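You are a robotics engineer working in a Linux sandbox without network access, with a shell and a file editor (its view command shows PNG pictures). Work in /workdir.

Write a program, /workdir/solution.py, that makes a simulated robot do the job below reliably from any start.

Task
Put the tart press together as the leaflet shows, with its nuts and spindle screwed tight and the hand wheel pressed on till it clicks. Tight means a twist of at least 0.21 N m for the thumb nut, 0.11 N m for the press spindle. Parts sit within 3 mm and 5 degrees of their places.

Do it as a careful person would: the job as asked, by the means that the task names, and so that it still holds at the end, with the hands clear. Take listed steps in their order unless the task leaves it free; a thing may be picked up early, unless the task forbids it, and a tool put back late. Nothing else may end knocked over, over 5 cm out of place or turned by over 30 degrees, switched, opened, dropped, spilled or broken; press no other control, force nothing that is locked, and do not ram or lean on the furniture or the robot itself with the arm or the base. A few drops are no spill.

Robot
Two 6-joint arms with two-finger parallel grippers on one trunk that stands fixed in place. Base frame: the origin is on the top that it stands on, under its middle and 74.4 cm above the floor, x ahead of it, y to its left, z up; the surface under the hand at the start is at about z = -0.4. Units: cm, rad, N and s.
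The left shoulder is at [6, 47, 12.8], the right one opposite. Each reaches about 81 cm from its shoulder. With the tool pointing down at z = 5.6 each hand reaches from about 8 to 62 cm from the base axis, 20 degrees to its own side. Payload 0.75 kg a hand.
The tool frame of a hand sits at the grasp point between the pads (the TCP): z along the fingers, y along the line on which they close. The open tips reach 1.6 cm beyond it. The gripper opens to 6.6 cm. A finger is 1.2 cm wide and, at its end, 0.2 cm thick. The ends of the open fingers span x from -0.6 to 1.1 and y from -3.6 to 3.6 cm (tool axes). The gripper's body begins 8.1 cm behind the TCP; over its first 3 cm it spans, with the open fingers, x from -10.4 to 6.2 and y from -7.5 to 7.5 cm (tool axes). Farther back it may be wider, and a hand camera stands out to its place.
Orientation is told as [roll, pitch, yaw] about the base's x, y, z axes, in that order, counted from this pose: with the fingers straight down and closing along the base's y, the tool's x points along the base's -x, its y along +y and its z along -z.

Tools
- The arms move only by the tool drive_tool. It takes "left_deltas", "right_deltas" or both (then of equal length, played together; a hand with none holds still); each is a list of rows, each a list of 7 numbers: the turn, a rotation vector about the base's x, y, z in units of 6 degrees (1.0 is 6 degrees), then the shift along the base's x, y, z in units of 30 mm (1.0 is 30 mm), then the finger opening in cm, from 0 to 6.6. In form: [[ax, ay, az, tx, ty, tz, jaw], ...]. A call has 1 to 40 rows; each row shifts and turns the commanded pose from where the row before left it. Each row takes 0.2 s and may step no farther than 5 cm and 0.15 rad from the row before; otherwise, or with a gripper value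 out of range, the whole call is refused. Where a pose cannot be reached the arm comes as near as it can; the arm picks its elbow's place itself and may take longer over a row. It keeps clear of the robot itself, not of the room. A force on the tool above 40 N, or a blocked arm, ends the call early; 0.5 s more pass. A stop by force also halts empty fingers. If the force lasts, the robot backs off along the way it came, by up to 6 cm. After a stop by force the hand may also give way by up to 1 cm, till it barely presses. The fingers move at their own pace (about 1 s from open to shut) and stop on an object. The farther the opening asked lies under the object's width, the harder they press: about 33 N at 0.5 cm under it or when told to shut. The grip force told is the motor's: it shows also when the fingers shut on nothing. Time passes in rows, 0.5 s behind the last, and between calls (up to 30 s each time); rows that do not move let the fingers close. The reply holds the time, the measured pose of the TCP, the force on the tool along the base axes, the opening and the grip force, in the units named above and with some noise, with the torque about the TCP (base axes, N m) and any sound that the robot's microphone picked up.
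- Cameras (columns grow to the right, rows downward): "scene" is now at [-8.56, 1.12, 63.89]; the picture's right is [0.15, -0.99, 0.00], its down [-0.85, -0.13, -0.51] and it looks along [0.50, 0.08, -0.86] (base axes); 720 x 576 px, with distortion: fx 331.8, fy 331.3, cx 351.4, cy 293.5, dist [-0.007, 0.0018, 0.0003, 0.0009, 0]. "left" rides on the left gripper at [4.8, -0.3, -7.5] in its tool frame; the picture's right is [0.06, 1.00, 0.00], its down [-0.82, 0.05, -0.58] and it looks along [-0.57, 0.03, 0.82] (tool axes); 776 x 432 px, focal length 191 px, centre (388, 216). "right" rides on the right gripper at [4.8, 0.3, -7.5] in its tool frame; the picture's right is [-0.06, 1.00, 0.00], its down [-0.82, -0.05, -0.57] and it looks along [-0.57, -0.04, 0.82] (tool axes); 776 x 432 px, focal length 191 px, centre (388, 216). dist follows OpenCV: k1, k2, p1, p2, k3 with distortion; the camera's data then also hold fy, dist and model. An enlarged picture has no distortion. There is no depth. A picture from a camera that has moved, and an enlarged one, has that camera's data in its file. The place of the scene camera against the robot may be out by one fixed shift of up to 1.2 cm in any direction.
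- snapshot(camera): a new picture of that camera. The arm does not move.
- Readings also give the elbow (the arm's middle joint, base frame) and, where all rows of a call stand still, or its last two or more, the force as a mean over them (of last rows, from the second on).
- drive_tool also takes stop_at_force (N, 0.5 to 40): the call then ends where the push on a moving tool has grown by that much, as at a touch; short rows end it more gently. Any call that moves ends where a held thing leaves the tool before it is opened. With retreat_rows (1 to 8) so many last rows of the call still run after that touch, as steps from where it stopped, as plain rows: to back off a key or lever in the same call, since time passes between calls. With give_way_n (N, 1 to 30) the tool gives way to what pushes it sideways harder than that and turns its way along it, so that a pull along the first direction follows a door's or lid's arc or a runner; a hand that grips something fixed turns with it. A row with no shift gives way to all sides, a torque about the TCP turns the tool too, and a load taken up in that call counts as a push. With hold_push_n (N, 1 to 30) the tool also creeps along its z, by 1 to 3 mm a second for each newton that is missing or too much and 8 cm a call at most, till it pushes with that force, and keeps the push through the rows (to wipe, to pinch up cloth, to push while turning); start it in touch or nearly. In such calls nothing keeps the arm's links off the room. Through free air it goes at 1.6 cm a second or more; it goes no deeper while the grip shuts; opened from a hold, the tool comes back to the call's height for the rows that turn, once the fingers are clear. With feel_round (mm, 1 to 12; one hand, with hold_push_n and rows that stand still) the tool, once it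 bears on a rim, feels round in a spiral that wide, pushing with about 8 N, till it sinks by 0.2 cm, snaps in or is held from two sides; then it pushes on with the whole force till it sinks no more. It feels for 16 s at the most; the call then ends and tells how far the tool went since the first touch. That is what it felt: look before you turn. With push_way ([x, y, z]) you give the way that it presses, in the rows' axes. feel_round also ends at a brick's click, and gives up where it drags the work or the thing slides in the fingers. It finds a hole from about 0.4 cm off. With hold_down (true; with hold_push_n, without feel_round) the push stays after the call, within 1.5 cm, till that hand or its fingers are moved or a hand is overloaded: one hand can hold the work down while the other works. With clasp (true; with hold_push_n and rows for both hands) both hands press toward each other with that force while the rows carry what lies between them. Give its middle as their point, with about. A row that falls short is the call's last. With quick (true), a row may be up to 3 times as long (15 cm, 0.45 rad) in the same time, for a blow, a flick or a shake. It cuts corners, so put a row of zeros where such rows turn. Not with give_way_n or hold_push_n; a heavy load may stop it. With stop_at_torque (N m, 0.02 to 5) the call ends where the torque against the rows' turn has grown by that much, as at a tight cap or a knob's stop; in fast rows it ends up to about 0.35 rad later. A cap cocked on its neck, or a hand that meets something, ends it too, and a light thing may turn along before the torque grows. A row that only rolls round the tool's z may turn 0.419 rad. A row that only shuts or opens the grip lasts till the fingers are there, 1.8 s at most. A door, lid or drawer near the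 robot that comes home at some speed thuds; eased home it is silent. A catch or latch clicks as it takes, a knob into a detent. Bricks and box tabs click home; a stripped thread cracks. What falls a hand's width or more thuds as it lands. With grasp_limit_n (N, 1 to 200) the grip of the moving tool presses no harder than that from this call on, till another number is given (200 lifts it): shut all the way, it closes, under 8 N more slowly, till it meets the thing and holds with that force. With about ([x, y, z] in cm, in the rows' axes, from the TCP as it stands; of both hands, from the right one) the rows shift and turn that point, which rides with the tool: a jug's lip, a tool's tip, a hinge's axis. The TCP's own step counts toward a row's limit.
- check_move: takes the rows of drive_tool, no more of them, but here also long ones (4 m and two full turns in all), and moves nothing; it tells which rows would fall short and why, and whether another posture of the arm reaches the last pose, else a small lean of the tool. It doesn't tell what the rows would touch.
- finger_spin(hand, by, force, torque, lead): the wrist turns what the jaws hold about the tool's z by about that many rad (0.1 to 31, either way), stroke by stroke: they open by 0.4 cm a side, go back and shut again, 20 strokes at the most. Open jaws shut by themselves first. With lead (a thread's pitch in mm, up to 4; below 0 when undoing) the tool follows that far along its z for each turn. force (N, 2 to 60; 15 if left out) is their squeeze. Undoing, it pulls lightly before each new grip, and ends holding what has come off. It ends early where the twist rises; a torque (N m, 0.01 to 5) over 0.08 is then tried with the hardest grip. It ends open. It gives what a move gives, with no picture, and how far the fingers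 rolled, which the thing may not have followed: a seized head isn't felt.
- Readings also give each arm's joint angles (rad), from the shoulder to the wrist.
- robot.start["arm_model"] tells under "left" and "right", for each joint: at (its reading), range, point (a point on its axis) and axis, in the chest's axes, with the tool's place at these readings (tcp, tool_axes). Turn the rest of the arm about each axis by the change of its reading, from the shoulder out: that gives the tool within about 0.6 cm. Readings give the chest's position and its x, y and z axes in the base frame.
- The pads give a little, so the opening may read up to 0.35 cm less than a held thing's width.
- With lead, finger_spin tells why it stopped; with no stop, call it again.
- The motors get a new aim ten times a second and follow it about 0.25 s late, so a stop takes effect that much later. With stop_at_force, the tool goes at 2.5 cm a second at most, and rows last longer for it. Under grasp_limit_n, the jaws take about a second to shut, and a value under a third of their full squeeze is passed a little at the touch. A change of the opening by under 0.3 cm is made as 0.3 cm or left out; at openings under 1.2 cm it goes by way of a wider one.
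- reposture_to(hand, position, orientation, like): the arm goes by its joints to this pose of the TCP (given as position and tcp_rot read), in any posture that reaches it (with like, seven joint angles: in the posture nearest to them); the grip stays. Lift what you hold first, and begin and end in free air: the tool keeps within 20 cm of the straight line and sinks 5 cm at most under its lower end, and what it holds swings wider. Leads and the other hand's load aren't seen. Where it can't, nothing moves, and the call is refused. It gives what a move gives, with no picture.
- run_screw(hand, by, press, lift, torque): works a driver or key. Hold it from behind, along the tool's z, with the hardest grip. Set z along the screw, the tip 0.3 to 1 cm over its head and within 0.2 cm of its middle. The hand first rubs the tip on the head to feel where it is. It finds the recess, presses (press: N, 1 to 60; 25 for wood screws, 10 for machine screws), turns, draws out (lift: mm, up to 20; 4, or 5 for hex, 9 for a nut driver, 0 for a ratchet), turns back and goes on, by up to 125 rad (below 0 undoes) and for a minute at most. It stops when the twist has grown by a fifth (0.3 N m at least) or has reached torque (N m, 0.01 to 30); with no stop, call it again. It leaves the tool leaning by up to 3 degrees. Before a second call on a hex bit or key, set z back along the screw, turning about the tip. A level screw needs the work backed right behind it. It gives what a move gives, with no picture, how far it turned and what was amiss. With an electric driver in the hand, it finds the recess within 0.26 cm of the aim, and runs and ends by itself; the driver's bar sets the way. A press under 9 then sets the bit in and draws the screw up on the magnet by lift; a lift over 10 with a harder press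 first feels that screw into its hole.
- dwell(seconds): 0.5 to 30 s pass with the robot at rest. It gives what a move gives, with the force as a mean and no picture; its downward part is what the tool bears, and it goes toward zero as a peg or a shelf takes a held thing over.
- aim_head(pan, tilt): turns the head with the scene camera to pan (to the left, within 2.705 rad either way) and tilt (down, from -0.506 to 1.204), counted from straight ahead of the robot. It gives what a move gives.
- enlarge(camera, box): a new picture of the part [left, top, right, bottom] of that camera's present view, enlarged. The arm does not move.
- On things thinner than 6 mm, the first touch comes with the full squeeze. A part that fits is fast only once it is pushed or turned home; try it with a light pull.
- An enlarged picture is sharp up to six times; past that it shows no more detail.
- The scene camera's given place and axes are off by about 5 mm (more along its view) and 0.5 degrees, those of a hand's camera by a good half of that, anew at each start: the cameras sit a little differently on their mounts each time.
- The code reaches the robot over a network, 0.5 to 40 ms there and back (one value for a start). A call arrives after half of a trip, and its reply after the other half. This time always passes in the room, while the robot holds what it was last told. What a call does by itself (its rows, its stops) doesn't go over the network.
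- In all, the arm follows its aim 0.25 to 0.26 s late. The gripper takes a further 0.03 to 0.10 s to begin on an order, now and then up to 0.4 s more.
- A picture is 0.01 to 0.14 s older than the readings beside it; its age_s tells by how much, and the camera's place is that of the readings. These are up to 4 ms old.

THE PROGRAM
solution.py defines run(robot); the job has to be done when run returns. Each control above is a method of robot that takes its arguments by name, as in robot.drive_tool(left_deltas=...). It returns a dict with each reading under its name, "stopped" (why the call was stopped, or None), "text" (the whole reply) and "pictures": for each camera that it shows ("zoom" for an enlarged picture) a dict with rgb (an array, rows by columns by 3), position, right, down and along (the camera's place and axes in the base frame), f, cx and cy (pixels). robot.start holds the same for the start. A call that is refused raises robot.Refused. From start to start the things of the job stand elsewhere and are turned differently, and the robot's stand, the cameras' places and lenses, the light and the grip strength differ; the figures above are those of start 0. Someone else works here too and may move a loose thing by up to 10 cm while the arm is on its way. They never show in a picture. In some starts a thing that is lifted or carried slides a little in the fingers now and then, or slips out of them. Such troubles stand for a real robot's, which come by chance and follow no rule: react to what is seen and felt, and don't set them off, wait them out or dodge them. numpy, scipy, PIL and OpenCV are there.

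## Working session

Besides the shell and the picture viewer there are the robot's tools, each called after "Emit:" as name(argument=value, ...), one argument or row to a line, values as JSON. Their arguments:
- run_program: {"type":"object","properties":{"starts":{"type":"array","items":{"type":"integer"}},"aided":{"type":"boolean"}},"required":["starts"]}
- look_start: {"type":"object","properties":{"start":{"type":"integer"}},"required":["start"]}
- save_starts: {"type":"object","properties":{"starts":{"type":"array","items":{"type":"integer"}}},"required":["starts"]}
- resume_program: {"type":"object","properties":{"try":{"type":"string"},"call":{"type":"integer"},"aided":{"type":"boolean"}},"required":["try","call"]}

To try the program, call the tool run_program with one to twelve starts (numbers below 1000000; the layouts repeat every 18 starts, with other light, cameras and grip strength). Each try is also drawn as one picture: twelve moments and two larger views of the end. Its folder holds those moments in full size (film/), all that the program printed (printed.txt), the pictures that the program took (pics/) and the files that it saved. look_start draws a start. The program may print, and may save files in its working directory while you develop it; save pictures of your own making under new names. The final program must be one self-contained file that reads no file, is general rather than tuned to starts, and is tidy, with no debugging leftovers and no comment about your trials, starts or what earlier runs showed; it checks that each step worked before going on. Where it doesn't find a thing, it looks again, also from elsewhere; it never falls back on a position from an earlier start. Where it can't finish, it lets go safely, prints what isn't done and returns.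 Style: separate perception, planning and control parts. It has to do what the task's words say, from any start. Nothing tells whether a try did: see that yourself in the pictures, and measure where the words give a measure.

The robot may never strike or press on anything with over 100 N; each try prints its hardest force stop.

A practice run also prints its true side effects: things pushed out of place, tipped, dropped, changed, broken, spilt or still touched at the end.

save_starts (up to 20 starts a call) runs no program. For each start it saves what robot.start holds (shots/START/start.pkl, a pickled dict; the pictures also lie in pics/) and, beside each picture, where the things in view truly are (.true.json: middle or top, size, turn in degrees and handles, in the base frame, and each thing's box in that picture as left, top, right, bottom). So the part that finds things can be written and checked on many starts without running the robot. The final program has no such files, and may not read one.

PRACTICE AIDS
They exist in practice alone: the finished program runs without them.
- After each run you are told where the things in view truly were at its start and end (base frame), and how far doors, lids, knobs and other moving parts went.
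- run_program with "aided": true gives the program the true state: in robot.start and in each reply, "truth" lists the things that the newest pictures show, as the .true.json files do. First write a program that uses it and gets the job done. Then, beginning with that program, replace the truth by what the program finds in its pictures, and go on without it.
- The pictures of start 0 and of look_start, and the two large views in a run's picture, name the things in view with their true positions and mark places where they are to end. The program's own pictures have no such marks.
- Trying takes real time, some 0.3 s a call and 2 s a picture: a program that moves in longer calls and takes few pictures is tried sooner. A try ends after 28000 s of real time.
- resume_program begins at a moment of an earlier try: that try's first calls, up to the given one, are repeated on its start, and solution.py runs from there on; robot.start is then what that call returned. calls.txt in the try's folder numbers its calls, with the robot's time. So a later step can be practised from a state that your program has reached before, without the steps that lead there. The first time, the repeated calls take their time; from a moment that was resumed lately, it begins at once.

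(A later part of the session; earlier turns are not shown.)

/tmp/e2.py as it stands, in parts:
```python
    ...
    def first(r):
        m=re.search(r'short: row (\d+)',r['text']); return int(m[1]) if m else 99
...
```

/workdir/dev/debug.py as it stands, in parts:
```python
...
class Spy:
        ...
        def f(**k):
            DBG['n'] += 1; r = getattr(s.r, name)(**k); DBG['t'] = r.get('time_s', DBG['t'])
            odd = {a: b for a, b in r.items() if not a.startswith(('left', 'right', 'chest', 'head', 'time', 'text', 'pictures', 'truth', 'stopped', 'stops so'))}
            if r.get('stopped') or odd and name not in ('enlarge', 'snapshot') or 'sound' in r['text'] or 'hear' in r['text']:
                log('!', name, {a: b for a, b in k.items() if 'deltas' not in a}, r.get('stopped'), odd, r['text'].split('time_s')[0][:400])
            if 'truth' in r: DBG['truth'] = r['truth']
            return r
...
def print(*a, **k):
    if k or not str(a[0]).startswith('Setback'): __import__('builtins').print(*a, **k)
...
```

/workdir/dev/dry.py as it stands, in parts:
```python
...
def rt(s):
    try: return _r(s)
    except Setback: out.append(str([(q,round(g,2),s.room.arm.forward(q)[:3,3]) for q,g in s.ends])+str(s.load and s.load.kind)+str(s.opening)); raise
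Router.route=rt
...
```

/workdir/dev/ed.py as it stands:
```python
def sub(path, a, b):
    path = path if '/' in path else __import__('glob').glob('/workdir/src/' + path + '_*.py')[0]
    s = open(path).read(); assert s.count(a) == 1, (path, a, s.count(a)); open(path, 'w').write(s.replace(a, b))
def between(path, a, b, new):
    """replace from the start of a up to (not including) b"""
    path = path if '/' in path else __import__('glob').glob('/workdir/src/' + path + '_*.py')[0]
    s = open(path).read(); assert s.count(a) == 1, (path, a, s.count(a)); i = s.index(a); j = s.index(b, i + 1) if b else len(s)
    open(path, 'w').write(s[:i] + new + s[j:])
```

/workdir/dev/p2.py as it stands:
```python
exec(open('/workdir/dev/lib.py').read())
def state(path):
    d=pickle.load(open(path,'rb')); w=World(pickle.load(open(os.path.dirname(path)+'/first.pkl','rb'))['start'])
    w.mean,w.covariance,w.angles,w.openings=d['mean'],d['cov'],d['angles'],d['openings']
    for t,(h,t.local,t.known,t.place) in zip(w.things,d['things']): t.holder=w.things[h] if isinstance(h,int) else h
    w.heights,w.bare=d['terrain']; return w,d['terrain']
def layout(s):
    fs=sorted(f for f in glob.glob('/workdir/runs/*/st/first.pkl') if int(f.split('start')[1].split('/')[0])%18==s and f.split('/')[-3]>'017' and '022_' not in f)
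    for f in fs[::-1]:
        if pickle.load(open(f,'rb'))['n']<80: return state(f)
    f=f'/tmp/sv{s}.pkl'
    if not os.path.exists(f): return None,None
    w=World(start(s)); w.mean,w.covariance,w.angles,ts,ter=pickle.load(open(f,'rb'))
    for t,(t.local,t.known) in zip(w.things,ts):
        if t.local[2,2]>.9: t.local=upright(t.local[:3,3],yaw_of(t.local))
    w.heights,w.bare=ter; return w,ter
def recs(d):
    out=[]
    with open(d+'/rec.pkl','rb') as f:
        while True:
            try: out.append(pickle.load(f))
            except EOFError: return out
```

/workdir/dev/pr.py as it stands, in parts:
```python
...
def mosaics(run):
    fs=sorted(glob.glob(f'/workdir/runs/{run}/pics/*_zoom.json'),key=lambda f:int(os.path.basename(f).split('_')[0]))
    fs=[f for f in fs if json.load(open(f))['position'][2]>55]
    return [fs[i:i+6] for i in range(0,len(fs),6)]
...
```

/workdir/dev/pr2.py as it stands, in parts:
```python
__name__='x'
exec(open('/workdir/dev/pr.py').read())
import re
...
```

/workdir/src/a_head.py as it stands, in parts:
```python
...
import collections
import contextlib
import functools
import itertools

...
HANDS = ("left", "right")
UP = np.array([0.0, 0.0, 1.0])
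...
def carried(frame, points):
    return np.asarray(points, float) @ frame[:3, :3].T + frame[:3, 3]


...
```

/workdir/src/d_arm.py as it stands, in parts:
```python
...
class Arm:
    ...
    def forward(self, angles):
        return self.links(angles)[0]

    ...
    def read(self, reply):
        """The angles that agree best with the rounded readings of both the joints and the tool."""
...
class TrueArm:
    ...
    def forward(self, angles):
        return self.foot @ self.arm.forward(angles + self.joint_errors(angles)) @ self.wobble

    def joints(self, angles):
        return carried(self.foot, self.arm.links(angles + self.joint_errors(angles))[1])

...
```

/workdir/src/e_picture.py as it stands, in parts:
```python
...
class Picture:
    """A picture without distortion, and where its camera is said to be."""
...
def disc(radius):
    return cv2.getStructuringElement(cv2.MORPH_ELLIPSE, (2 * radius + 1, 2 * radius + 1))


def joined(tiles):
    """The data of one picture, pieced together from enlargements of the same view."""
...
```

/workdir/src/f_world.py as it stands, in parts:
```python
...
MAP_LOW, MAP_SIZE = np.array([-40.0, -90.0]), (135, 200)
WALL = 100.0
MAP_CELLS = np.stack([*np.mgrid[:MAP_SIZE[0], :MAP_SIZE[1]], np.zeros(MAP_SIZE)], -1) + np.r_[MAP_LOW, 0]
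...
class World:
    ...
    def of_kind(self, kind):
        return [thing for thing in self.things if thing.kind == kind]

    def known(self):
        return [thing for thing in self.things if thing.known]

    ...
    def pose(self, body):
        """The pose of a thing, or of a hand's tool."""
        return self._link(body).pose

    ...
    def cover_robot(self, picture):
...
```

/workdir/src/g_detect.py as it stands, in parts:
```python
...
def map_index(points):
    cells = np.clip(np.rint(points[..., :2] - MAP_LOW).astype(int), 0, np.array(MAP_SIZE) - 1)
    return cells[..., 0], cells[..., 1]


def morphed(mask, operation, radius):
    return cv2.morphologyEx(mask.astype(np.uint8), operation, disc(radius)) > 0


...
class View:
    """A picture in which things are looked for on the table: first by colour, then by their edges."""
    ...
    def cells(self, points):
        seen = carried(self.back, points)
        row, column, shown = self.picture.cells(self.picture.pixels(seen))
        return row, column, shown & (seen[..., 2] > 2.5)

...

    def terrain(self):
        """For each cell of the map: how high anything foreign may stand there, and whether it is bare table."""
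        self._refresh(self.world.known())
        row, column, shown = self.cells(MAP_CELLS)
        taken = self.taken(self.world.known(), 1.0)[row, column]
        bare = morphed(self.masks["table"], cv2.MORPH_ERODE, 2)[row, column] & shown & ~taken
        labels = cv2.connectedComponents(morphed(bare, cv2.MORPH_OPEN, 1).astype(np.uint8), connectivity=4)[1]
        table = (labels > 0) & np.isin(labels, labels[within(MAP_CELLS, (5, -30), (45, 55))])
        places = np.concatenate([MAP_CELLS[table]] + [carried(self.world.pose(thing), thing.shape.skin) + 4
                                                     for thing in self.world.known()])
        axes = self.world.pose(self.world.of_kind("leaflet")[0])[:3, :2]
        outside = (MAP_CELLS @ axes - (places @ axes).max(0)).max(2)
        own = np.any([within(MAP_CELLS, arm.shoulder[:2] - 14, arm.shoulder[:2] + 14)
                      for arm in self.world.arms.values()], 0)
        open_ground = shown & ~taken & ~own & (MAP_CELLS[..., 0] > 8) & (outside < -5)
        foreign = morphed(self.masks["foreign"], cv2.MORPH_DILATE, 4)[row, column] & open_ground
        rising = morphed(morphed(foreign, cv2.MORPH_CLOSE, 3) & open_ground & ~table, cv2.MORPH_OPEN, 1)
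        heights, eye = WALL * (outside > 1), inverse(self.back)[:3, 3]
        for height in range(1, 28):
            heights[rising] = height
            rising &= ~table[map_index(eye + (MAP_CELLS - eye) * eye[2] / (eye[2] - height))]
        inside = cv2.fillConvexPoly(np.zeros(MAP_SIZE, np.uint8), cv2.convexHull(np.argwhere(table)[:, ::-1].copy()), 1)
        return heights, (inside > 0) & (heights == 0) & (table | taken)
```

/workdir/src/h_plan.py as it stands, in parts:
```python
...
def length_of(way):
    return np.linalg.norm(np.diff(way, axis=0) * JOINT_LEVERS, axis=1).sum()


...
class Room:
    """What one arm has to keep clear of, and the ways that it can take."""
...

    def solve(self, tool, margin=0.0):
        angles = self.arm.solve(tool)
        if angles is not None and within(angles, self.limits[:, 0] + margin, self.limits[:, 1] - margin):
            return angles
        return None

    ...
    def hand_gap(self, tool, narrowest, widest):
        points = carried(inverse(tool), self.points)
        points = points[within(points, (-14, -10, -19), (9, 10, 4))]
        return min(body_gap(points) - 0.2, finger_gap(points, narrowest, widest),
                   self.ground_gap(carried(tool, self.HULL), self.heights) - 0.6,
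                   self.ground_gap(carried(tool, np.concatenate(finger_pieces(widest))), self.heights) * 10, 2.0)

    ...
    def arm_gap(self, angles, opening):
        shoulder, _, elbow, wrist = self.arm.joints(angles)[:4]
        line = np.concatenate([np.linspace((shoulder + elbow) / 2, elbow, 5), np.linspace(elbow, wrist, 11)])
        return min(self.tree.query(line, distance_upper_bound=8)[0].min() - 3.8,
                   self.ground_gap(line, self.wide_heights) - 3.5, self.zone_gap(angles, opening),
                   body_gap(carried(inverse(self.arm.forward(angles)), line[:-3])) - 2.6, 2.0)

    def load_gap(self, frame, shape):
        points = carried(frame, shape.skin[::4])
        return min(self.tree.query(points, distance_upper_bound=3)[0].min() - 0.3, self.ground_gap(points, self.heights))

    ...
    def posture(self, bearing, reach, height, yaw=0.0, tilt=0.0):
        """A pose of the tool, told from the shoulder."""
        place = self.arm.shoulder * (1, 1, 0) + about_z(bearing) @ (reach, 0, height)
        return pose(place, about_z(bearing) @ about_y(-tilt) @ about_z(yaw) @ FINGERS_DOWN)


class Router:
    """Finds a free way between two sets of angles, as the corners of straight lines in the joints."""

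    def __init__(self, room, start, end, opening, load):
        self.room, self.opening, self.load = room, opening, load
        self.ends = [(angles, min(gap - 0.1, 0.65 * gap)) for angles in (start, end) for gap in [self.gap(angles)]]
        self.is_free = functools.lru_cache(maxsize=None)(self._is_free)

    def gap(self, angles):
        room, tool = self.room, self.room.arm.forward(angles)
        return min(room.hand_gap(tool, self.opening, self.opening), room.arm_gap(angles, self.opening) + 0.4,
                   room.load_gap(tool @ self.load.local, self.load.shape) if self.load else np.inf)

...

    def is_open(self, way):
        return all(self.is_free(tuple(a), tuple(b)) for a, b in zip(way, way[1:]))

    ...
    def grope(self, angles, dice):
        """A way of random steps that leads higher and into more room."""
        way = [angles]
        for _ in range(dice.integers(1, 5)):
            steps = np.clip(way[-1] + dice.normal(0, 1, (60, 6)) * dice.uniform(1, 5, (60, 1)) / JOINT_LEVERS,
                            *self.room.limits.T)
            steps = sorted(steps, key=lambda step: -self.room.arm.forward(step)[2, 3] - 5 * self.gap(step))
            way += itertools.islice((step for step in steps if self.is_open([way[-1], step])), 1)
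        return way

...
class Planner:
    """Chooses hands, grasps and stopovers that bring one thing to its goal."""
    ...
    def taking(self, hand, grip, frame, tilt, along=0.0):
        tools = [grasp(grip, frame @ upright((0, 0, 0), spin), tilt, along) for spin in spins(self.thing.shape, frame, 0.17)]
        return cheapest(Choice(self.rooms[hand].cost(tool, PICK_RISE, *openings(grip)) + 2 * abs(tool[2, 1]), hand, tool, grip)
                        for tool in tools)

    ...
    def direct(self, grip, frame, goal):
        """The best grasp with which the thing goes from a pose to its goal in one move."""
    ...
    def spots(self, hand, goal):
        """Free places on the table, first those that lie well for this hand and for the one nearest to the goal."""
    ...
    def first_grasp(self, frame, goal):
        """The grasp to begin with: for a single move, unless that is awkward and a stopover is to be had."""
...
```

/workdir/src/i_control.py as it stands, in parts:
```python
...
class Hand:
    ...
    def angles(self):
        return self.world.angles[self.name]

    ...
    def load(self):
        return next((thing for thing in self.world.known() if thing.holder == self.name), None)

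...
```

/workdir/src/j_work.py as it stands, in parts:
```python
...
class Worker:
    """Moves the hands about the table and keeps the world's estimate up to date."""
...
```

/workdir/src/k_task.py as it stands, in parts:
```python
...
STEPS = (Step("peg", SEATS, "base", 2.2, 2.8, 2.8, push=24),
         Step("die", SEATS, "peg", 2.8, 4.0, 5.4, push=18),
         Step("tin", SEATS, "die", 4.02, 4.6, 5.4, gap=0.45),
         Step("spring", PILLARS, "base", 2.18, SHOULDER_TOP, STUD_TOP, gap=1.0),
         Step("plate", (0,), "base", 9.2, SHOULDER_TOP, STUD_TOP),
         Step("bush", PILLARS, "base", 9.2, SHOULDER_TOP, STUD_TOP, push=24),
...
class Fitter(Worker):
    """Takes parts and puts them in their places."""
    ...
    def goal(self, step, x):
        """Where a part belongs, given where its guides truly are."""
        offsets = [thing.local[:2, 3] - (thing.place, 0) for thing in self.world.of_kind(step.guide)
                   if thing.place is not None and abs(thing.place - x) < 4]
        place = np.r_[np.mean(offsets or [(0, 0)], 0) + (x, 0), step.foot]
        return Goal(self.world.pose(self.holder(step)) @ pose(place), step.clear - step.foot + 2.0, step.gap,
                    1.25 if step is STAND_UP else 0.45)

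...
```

```bash
cd /workdir && python - <<'E'
exec(open('/workdir/dev/ed.py').read())
sub('a', "import contextlib\n", "import contextlib\nimport copy\n")
sub('h', '''    def solve(self, tool, margin=0.0):''', '''    def levelled(self):
        """The same room without what stands in the map."""
        room = copy.copy(self)
        room.heights = room.wide_heights = np.zeros(MAP_SIZE)
        return room

    def solve(self, tool, margin=0.0):''')
between('h', '''        self.room, self.opening, self.load = room, opening, load''', '''    def is_open(self, way):''', '''        self.room, self.levelled, self.opening, self.load = room, room.levelled(), opening, load
        self.ends = [(angles, np.minimum(gaps - 0.1, 0.65 * gaps)) for angles in (start, end) for gaps in [self.gaps(angles)]]
        self.is_free = functools.lru_cache(maxsize=None)(self._is_free)

    def gap(self, room, angles):
        tool = room.arm.forward(angles)
        return min(room.hand_gap(tool, self.opening, self.opening), room.arm_gap(angles, self.opening) + 0.4,
                   room.load_gap(tool @ self.load.local, self.load.shape) if self.load else np.inf, self.GOOD_GAP)

    def gaps(self, angles):
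        """The gap to everything and, since the map may overstate, that to the known things alone."""
        gap = self.gap(self.room, angles)
        return np.array([gap, self.gap(self.levelled, angles) if gap < self.GOOD_GAP else gap])

    def keeps_off(self, angles):
        """Whether a posture has good gaps, which may shrink toward those at the way's ends."""
        least = np.min([gaps + 0.12 * length_of([angles, end]) for end, gaps in self.ends], 0)
        return (self.gaps(angles) >= np.minimum(least, self.GOOD_GAP)).all()

    def _is_free(self, a, b):
        steps = np.linspace(b, a, 3 + int(length_of([a, b]) / 2))
        return all(self.keeps_off(steps[i]) for i in sorted(range(len(steps)), key=lambda i: i % 4))

''')
sub('h', '''as the corners of straight lines in the joints."""
''', '''as the corners of straight lines in the joints."""

    GOOD_GAP = 1.5
''')
sub('h', "- 5 * self.gap(step))", "- 5 * self.gap(self.room, step))")
E
sed -i 's/round(g,2)/g.round(2)/' dev/dry.py; cat dev/tm.py
```

```text
# terrain maps of the first states of runs
exec(open('/workdir/dev/p2.py').read())
ims=[]
for d in sys.argv[1:]:
    w,(h,b)=state(d if 'pkl' in d else f'/workdir/runs/{d}/st/first.pkl')
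    im=np.zeros(MAP_SIZE+(3,),np.uint8); im[b]=(0,110,0); im[h>0]=0; im[...,2]=np.where(h>0,np.clip(80+h*6,0,255),0); im[h>=100]=(200,60,60)
    for t in w.known(): im[map_index(carried(w.pose(t),t.shape.skin))]=255
    for a in w.arms.values(): cv2.circle(im,tuple(int(v) for v in map_index(a.shoulder)[::-1]),7,(0,255,255),1)
    im=cv2.resize(im[::-1,::-1].copy(),None,fx=2,fy=2,interpolation=0); cv2.putText(im,d,(3,260),0,.45,(255,255,255),1); ims.append(im)
    print(d,'edge y at x=20:',MAP_CELLS[60,np.argmax(h[60]>=100)][1], 'leaflet yaw',np.degrees(yaw_of(w.pose(w.of_kind('leaflet')[0]))).round(1))
ims+=[0*ims[0]]*(-len(ims)%4)
cv2.imwrite('/tmp/m.png',np.vstack([np.hstack(ims[i:i+4]) for i in range(0,len(ims),4)]))
```

```bash
cd /workdir && ls runs/050_start122/st | tr '\n' ' '; python dev/tm.py 050_start122 runs/050_start122/st/$(ls runs/050_start122/st | sort -n | awk -F. '$1>280 && $1!="first"' | head -1) 050_start104 050_start105 >/dev/null; python - <<'E'
import cv2,numpy as np
a=cv2.imread('/tmp/m.png'); b=cv2.imread('/workdir/runs/050_start122/ov/0009.jpg'); b=cv2.resize(b,(1600,int(b.shape[0]*1600/b.shape[1])),interpolation=cv2.INTER_AREA); cv2.imwrite('/tmp/m.png',np.vstack([a,b[100:]]))
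E
```

```text
1083.pkl 1246.pkl 1315.pkl 135.pkl 171.pkl 232.pkl 258.pkl 259.pkl 30.pkl 331.pkl 335.pkl 414.pkl 452.pkl 504.pkl 573.pkl 659.pkl 693.pkl 725.pkl 738.pkl 774.pkl 800.pkl 85.pkl 943.pkl first.pkl 
```

View /tmp/m.png

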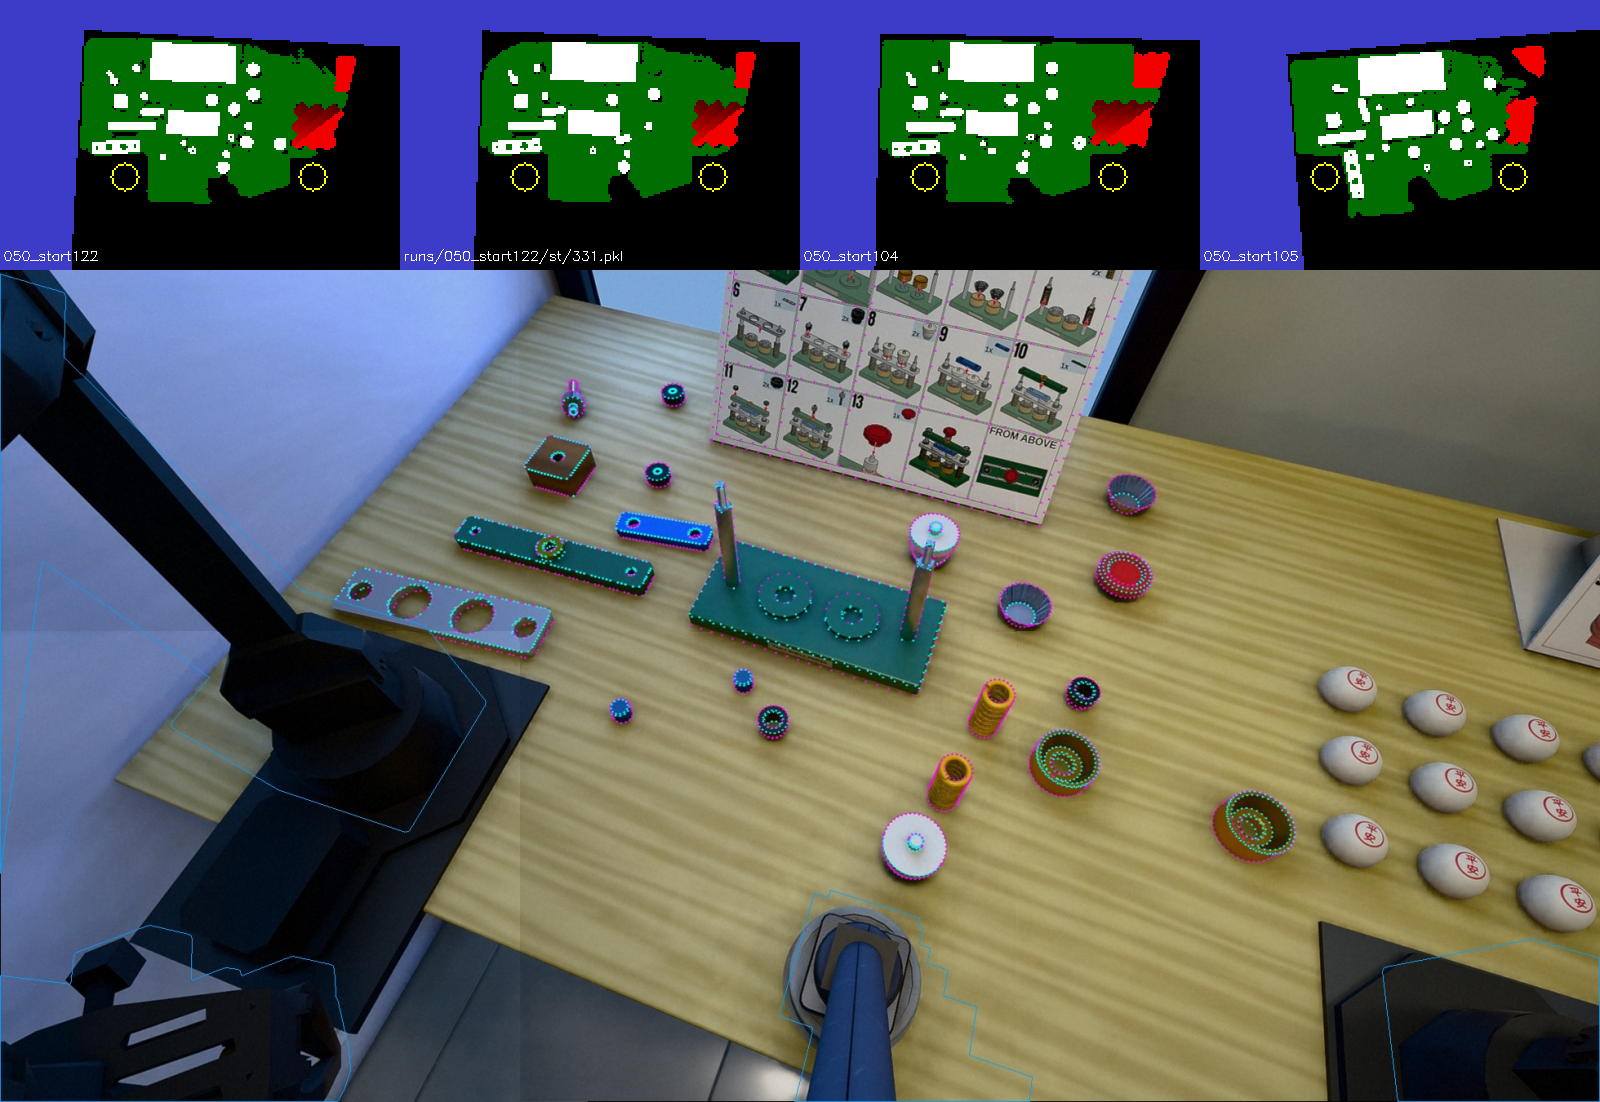

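```bash
cd /workdir && python - <<'E'
exec(open('/workdir/dev/p2.py').read())
for st in ('050_start122/st/258','050_start104/st/first','047_start86/st/263','043_start86/st/first'):
  for flat in (0,1):
    w,_=state(f'/workdir/runs/{st}.pkl'); F=Fitter.__new__(Fitter); F.world=w
    if flat: w.heights=np.where(w.heights<WALL,np.minimum(w.heights,5),WALL)
    t=max(w.of_kind('tin'),key=lambda t:w.pose(t)[0,3]); p=Planner(w,t)
    print(st,flat,[round(float(p.taking('right',p.usual,w.pose(t),np.radians(a)).cost),1) for a in (-63,-54,-45,-36,-27,-18,18,27,36,45,54,63)],p.first_grasp(w.pose(t),F.goal(STEPS[2],3.7)).cost, [round(float(p.direct(p.usual,pose(s),F.goal(STEPS[2],3.7)).cost),1) for s in p.spots('right',F.goal(STEPS[2],3.7))][:5])
E
```

```text
050_start122/st/258 0 [inf, inf, inf, inf, inf, inf, inf, inf, inf, inf, inf, inf] inf [0.9, 0.9, 1.8, 0.9, 1.7]
050_start122/st/258 1 [inf, 0.7, 0.7, 0.6, 0.5, 0.7, 0.9, 0.7, 0.7, 0.8, inf, inf] 1.299162094802682 [0.9, 0.9, 1.8, 0.9, 1.7]
050_start104/st/first 0 [inf, 1.2, 0.9, inf, inf, inf, inf, inf, inf, inf, inf, inf] 2.4315641164031736 [0.8, 0.8, 1.6, 0.9, 2.3]
050_start104/st/first 1 [inf, 0.7, 0.7, 0.6, 0.5, 0.7, 0.9, 0.7, 0.7, 0.8, inf, inf] 1.3290125662760413 [0.8, 0.8, 1.6, 0.9, 2.3]
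047_start86/st/263 0 [inf, inf, 0.8, 1.0, inf, inf, inf, inf, inf, inf, inf, inf] 2.2193786996213394 [0.9, 0.9, 1.8, 1.8, 0.9]
047_start86/st/263 1 [inf, 0.7, 0.7, 0.6, 0.5, 0.7, 0.9, 0.7, 0.7, 0.8, inf, inf] 1.3245504065382065 [0.9, 0.9, 1.8, 1.8, 0.9]
043_start86/st/first 0 [inf, 1.3, 0.8, 1.0, inf, inf, inf, inf, 0.8, inf, inf, inf] 2.0742383812603733 [0.8, 0.9, 1.6, 1.6, 0.9]
043_start86/st/first 1 [inf, 0.7, 0.7, 0.6, 0.5, 0.7, 0.9, 0.7, 0.7, 0.8, inf, inf] 1.2944008738540704 [0.8, 0.9, 1.6, 1.6, 0.9]
```

```bash
cd /workdir && python - <<'E'
exec(open('/workdir/dev/ed.py').read())
sub('g', '''        bare = morphed(self.masks["table"], cv2.MORPH_ERODE, 2)[row, column] & shown & ~taken
''', '''        plain = morphed(self.masks["table"], cv2.MORPH_ERODE, 2)
        bare = plain[row, column] & shown & ~taken
''')
between('g', '''        heights, eye = WALL * (outside > 1)''', '''        inside = cv2.fillConvexPoly''', '''        heights = np.maximum(self._heights(rising, plain), WALL * (outside > 1))
''')
sub('g', '''    def terrain(self):''', '''    def _heights(self, cells, plain):
        """How high things may stand on some cells of the map before they would hide pixels of plain table."""
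        heights = np.zeros(MAP_SIZE)
        row, column, shown = self.cells(MAP_CELLS[cells][:, None] + np.outer(np.arange(1, 27, 0.25), UP))
        heights[cells] = 1 + 0.25 * np.cumprod(~(plain[row, column] & shown), 1).sum(1)
        return cv2.dilate(heights, disc(2)) * cells

    def terrain(self):''')
E
cat > dev/tm2.py <<'E'
__name__='x'
exec(open('/workdir/dev/pr.py').read())
ims=[]
for run in sys.argv[1:]:
    w,(h0,b0)=state(f'/workdir/runs/{run}/st/first.pkl')
    for h in HANDS:
        r=Room(w,h); w.angles[h]=r.solve(r.posture(Worker.REST_BEARINGS[h],30,23))
    v=View(w,w.cover_robot(Picture('scene',joined([load(f[:-5]+'.png') for f in mosaics(run)[0]])))); h1,b1=v.terrain(); row=[]
    for h,b in ((h0,b0),(h1,b1)):
        im=cv2.applyColorMap(np.clip(h*9,0,255).astype(np.uint8),cv2.COLORMAP_JET); im[h==0]=0; im[b]=70; im[h>=100]=(90,30,90)
        for t in w.known(): im[map_index(carried(w.pose(t),t.shape.skin))]=255
        row.append(im[40:125,10:80][::-1,::-1])
    im=cv2.resize(np.hstack(row),None,fx=2.5,fy=2.5,interpolation=0); cv2.putText(im,run,(3,205),0,.45,(255,255,255),1); im[:,-2:]=255; ims.append(im)
ims+=[0*ims[0]]*(-len(ims)%4)
cv2.imwrite('/tmp/m.png',np.vstack([np.hstack(ims[i:i+4]) for i in range(0,len(ims),4)]))
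E
python dev/tm2.py 050_start{122,104,105,123,96,97,99,100,94,107} 047_start{72,73,75,77,80,83,84,85,86,88}
```

```text
(no output)
```

View /tmp/m.png

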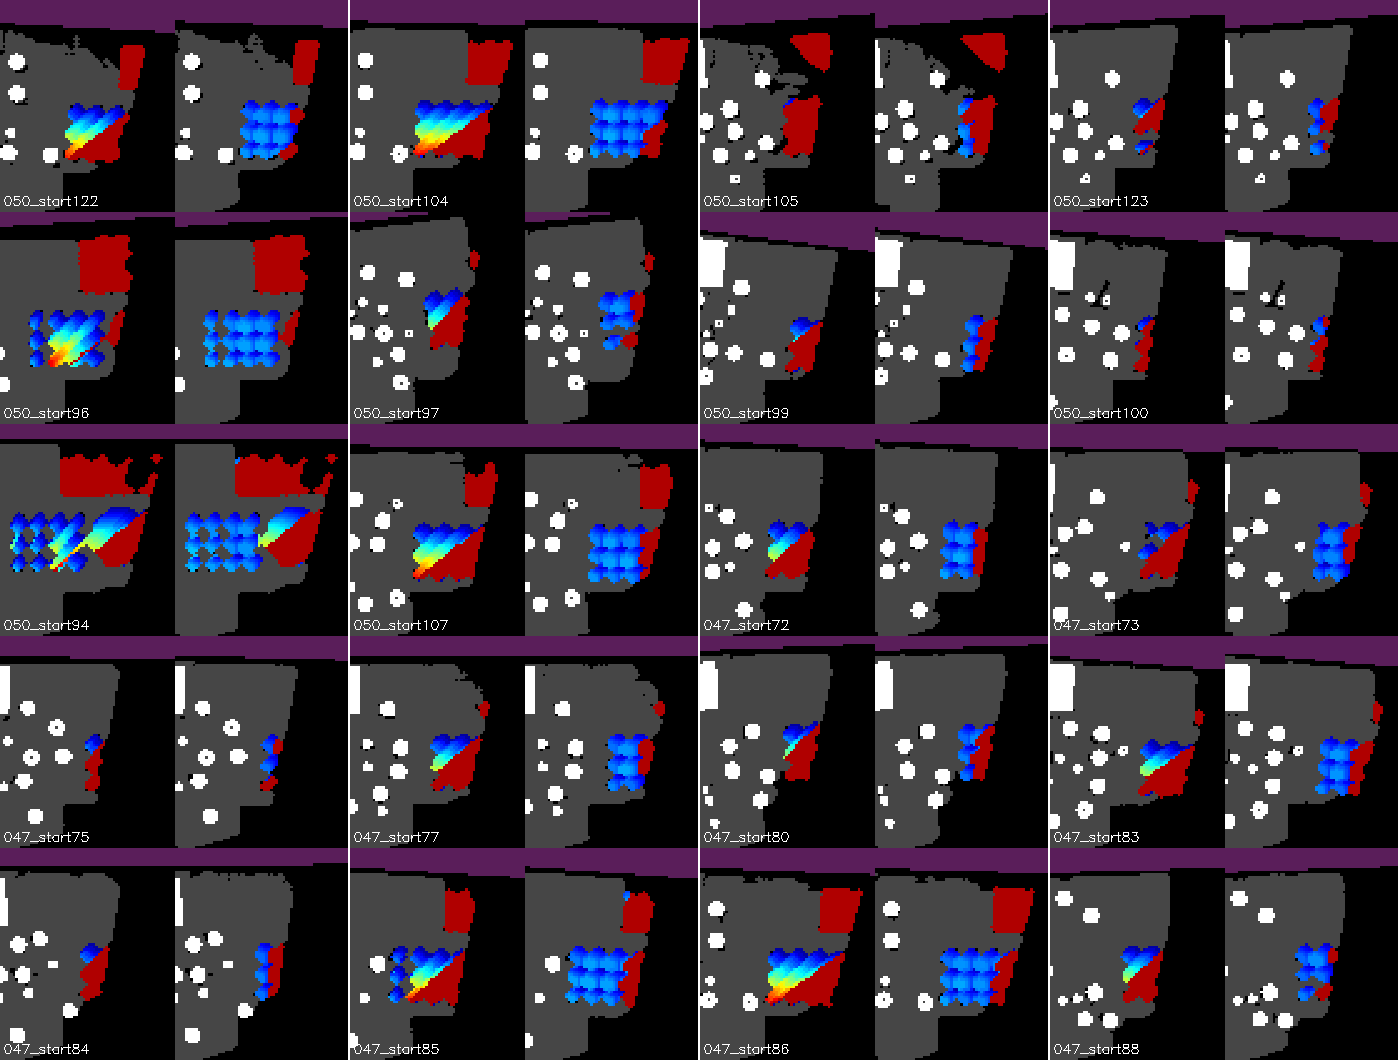

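```bash
cd /workdir && ls && wc -l src/*.py && cat mk.sh && diff -r src bak/src050 | head -150
```

```text
bak
dev
mk.sh
mont.py
ov.sh
pics
runs
sb.sh
shots
solution.py
src
start0
   113 src/a_head.py
   227 src/b_shapes.py
   119 src/c_parts.py
    92 src/d_arm.py
   144 src/e_picture.py
   310 src/f_world.py
   264 src/g_detect.py
   429 src/h_plan.py
   163 src/i_control.py
   224 src/j_work.py
   446 src/k_task.py
  2531 total
#!/bin/bash
# mk.sh [state.pkl [experiment.py]] : development build ; mk.sh final : clean build
cd /workdir; cat src/*.py > solution.py
[ "$1" = final ] && exit 0
[ -n "$1" ] && echo "RESUME='/workdir/$1'" >> solution.py || echo "RESUME=None" >> solution.py
cat dev/debug.py $2 >> solution.py; python -c "import ast;ast.parse(open('/workdir/solution.py').read())"
diff -r src/a_head.py bak/src050/a_head.py
7d6
< import copy
diff -r src/g_detect.py bak/src050/g_detect.py
235,241d234
<     def _heights(self, cells, plain):
<         """How high things may stand on some cells of the map before they would hide pixels of plain table."""
<         heights = np.zeros(MAP_SIZE)
<         row, column, shown = self.cells(MAP_CELLS[cells][:, None] + np.outer(np.arange(1, 27, 0.25), UP))
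<         heights[cells] = 1 + 0.25 * np.cumprod(~(plain[row, column] & shown), 1).sum(1)
<         return cv2.dilate(heights, disc(2)) * cells
< 
247,248c240
<         plain = morphed(self.masks["table"], cv2.MORPH_ERODE, 2)
<         bare = plain[row, column] & shown & ~taken
---
>         bare = morphed(self.masks["table"], cv2.MORPH_ERODE, 2)[row, column] & shown & ~taken
260c252,255
<         heights = np.maximum(self._heights(rising, plain), WALL * (outside > 1))
---
>         heights, eye = WALL * (outside > 1), inverse(self.back)[:3, 3]
>         for height in range(1, 28):
>             heights[rising] = height
>             rising &= ~table[map_index(eye + (MAP_CELLS - eye) * eye[2] / (eye[2] - height))]
diff -r src/h_plan.py bak/src050/h_plan.py
76,81d75
<     def levelled(self):
<         """The same room without what stands in the map."""
<         room = copy.copy(self)
<         room.heights = room.wide_heights = np.zeros(MAP_SIZE)
<         return room
< 
159,160d152
<     GOOD_GAP = 1.5
< 
162,163c154,155
<         self.room, self.levelled, self.opening, self.load = room, room.levelled(), opening, load
<         self.ends = [(angles, np.minimum(gaps - 0.1, 0.65 * gaps)) for angles in (start, end) for gaps in [self.gaps(angles)]]
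---
>         self.room, self.opening, self.load = room, opening, load
>         self.ends = [(angles, min(gap - 0.1, 0.65 * gap)) for angles in (start, end) for gap in [self.gap(angles)]]
166,167c158,159
<     def gap(self, room, angles):
<         tool = room.arm.forward(angles)
---
>     def gap(self, angles):
>         room, tool = self.room, self.room.arm.forward(angles)
169,179c161
<                    room.load_gap(tool @ self.load.local, self.load.shape) if self.load else np.inf, self.GOOD_GAP)
< 
<     def gaps(self, angles):
<         """The gap to everything and, since the map may overstate, that to the known things alone."""
<         gap = self.gap(self.room, angles)
<         return np.array([gap, self.gap(self.levelled, angles) if gap < self.GOOD_GAP else gap])
< 
<     def keeps_off(self, angles):
<         """Whether a posture has good gaps, which may shrink toward those at the way's ends."""
<         least = np.min([gaps + 0.12 * length_of([angles, end]) for end, gaps in self.ends], 0)
<         return (self.gaps(angles) >= np.minimum(least, self.GOOD_GAP)).all()
---
>                    room.load_gap(tool @ self.load.local, self.load.shape) if self.load else np.inf)
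181a164
>         """Whether a line keeps a good gap, which may shrink toward that at the way's ends."""
183c166,167
<         return all(self.keeps_off(steps[i]) for i in sorted(range(len(steps)), key=lambda i: i % 4))
---
>         return all(self.gap(steps[i]) >= min([1.5] + [gap + 0.12 * length_of([steps[i], at]) for at, gap in self.ends])
>                    for i in sorted(range(len(steps)), key=lambda i: i % 4))
208c192
<             steps = sorted(steps, key=lambda step: -self.room.arm.forward(step)[2, 3] - 5 * self.gap(self.room, step))
---
>             steps = sorted(steps, key=lambda step: -self.room.arm.forward(step)[2, 3] - 5 * self.gap(step))
```

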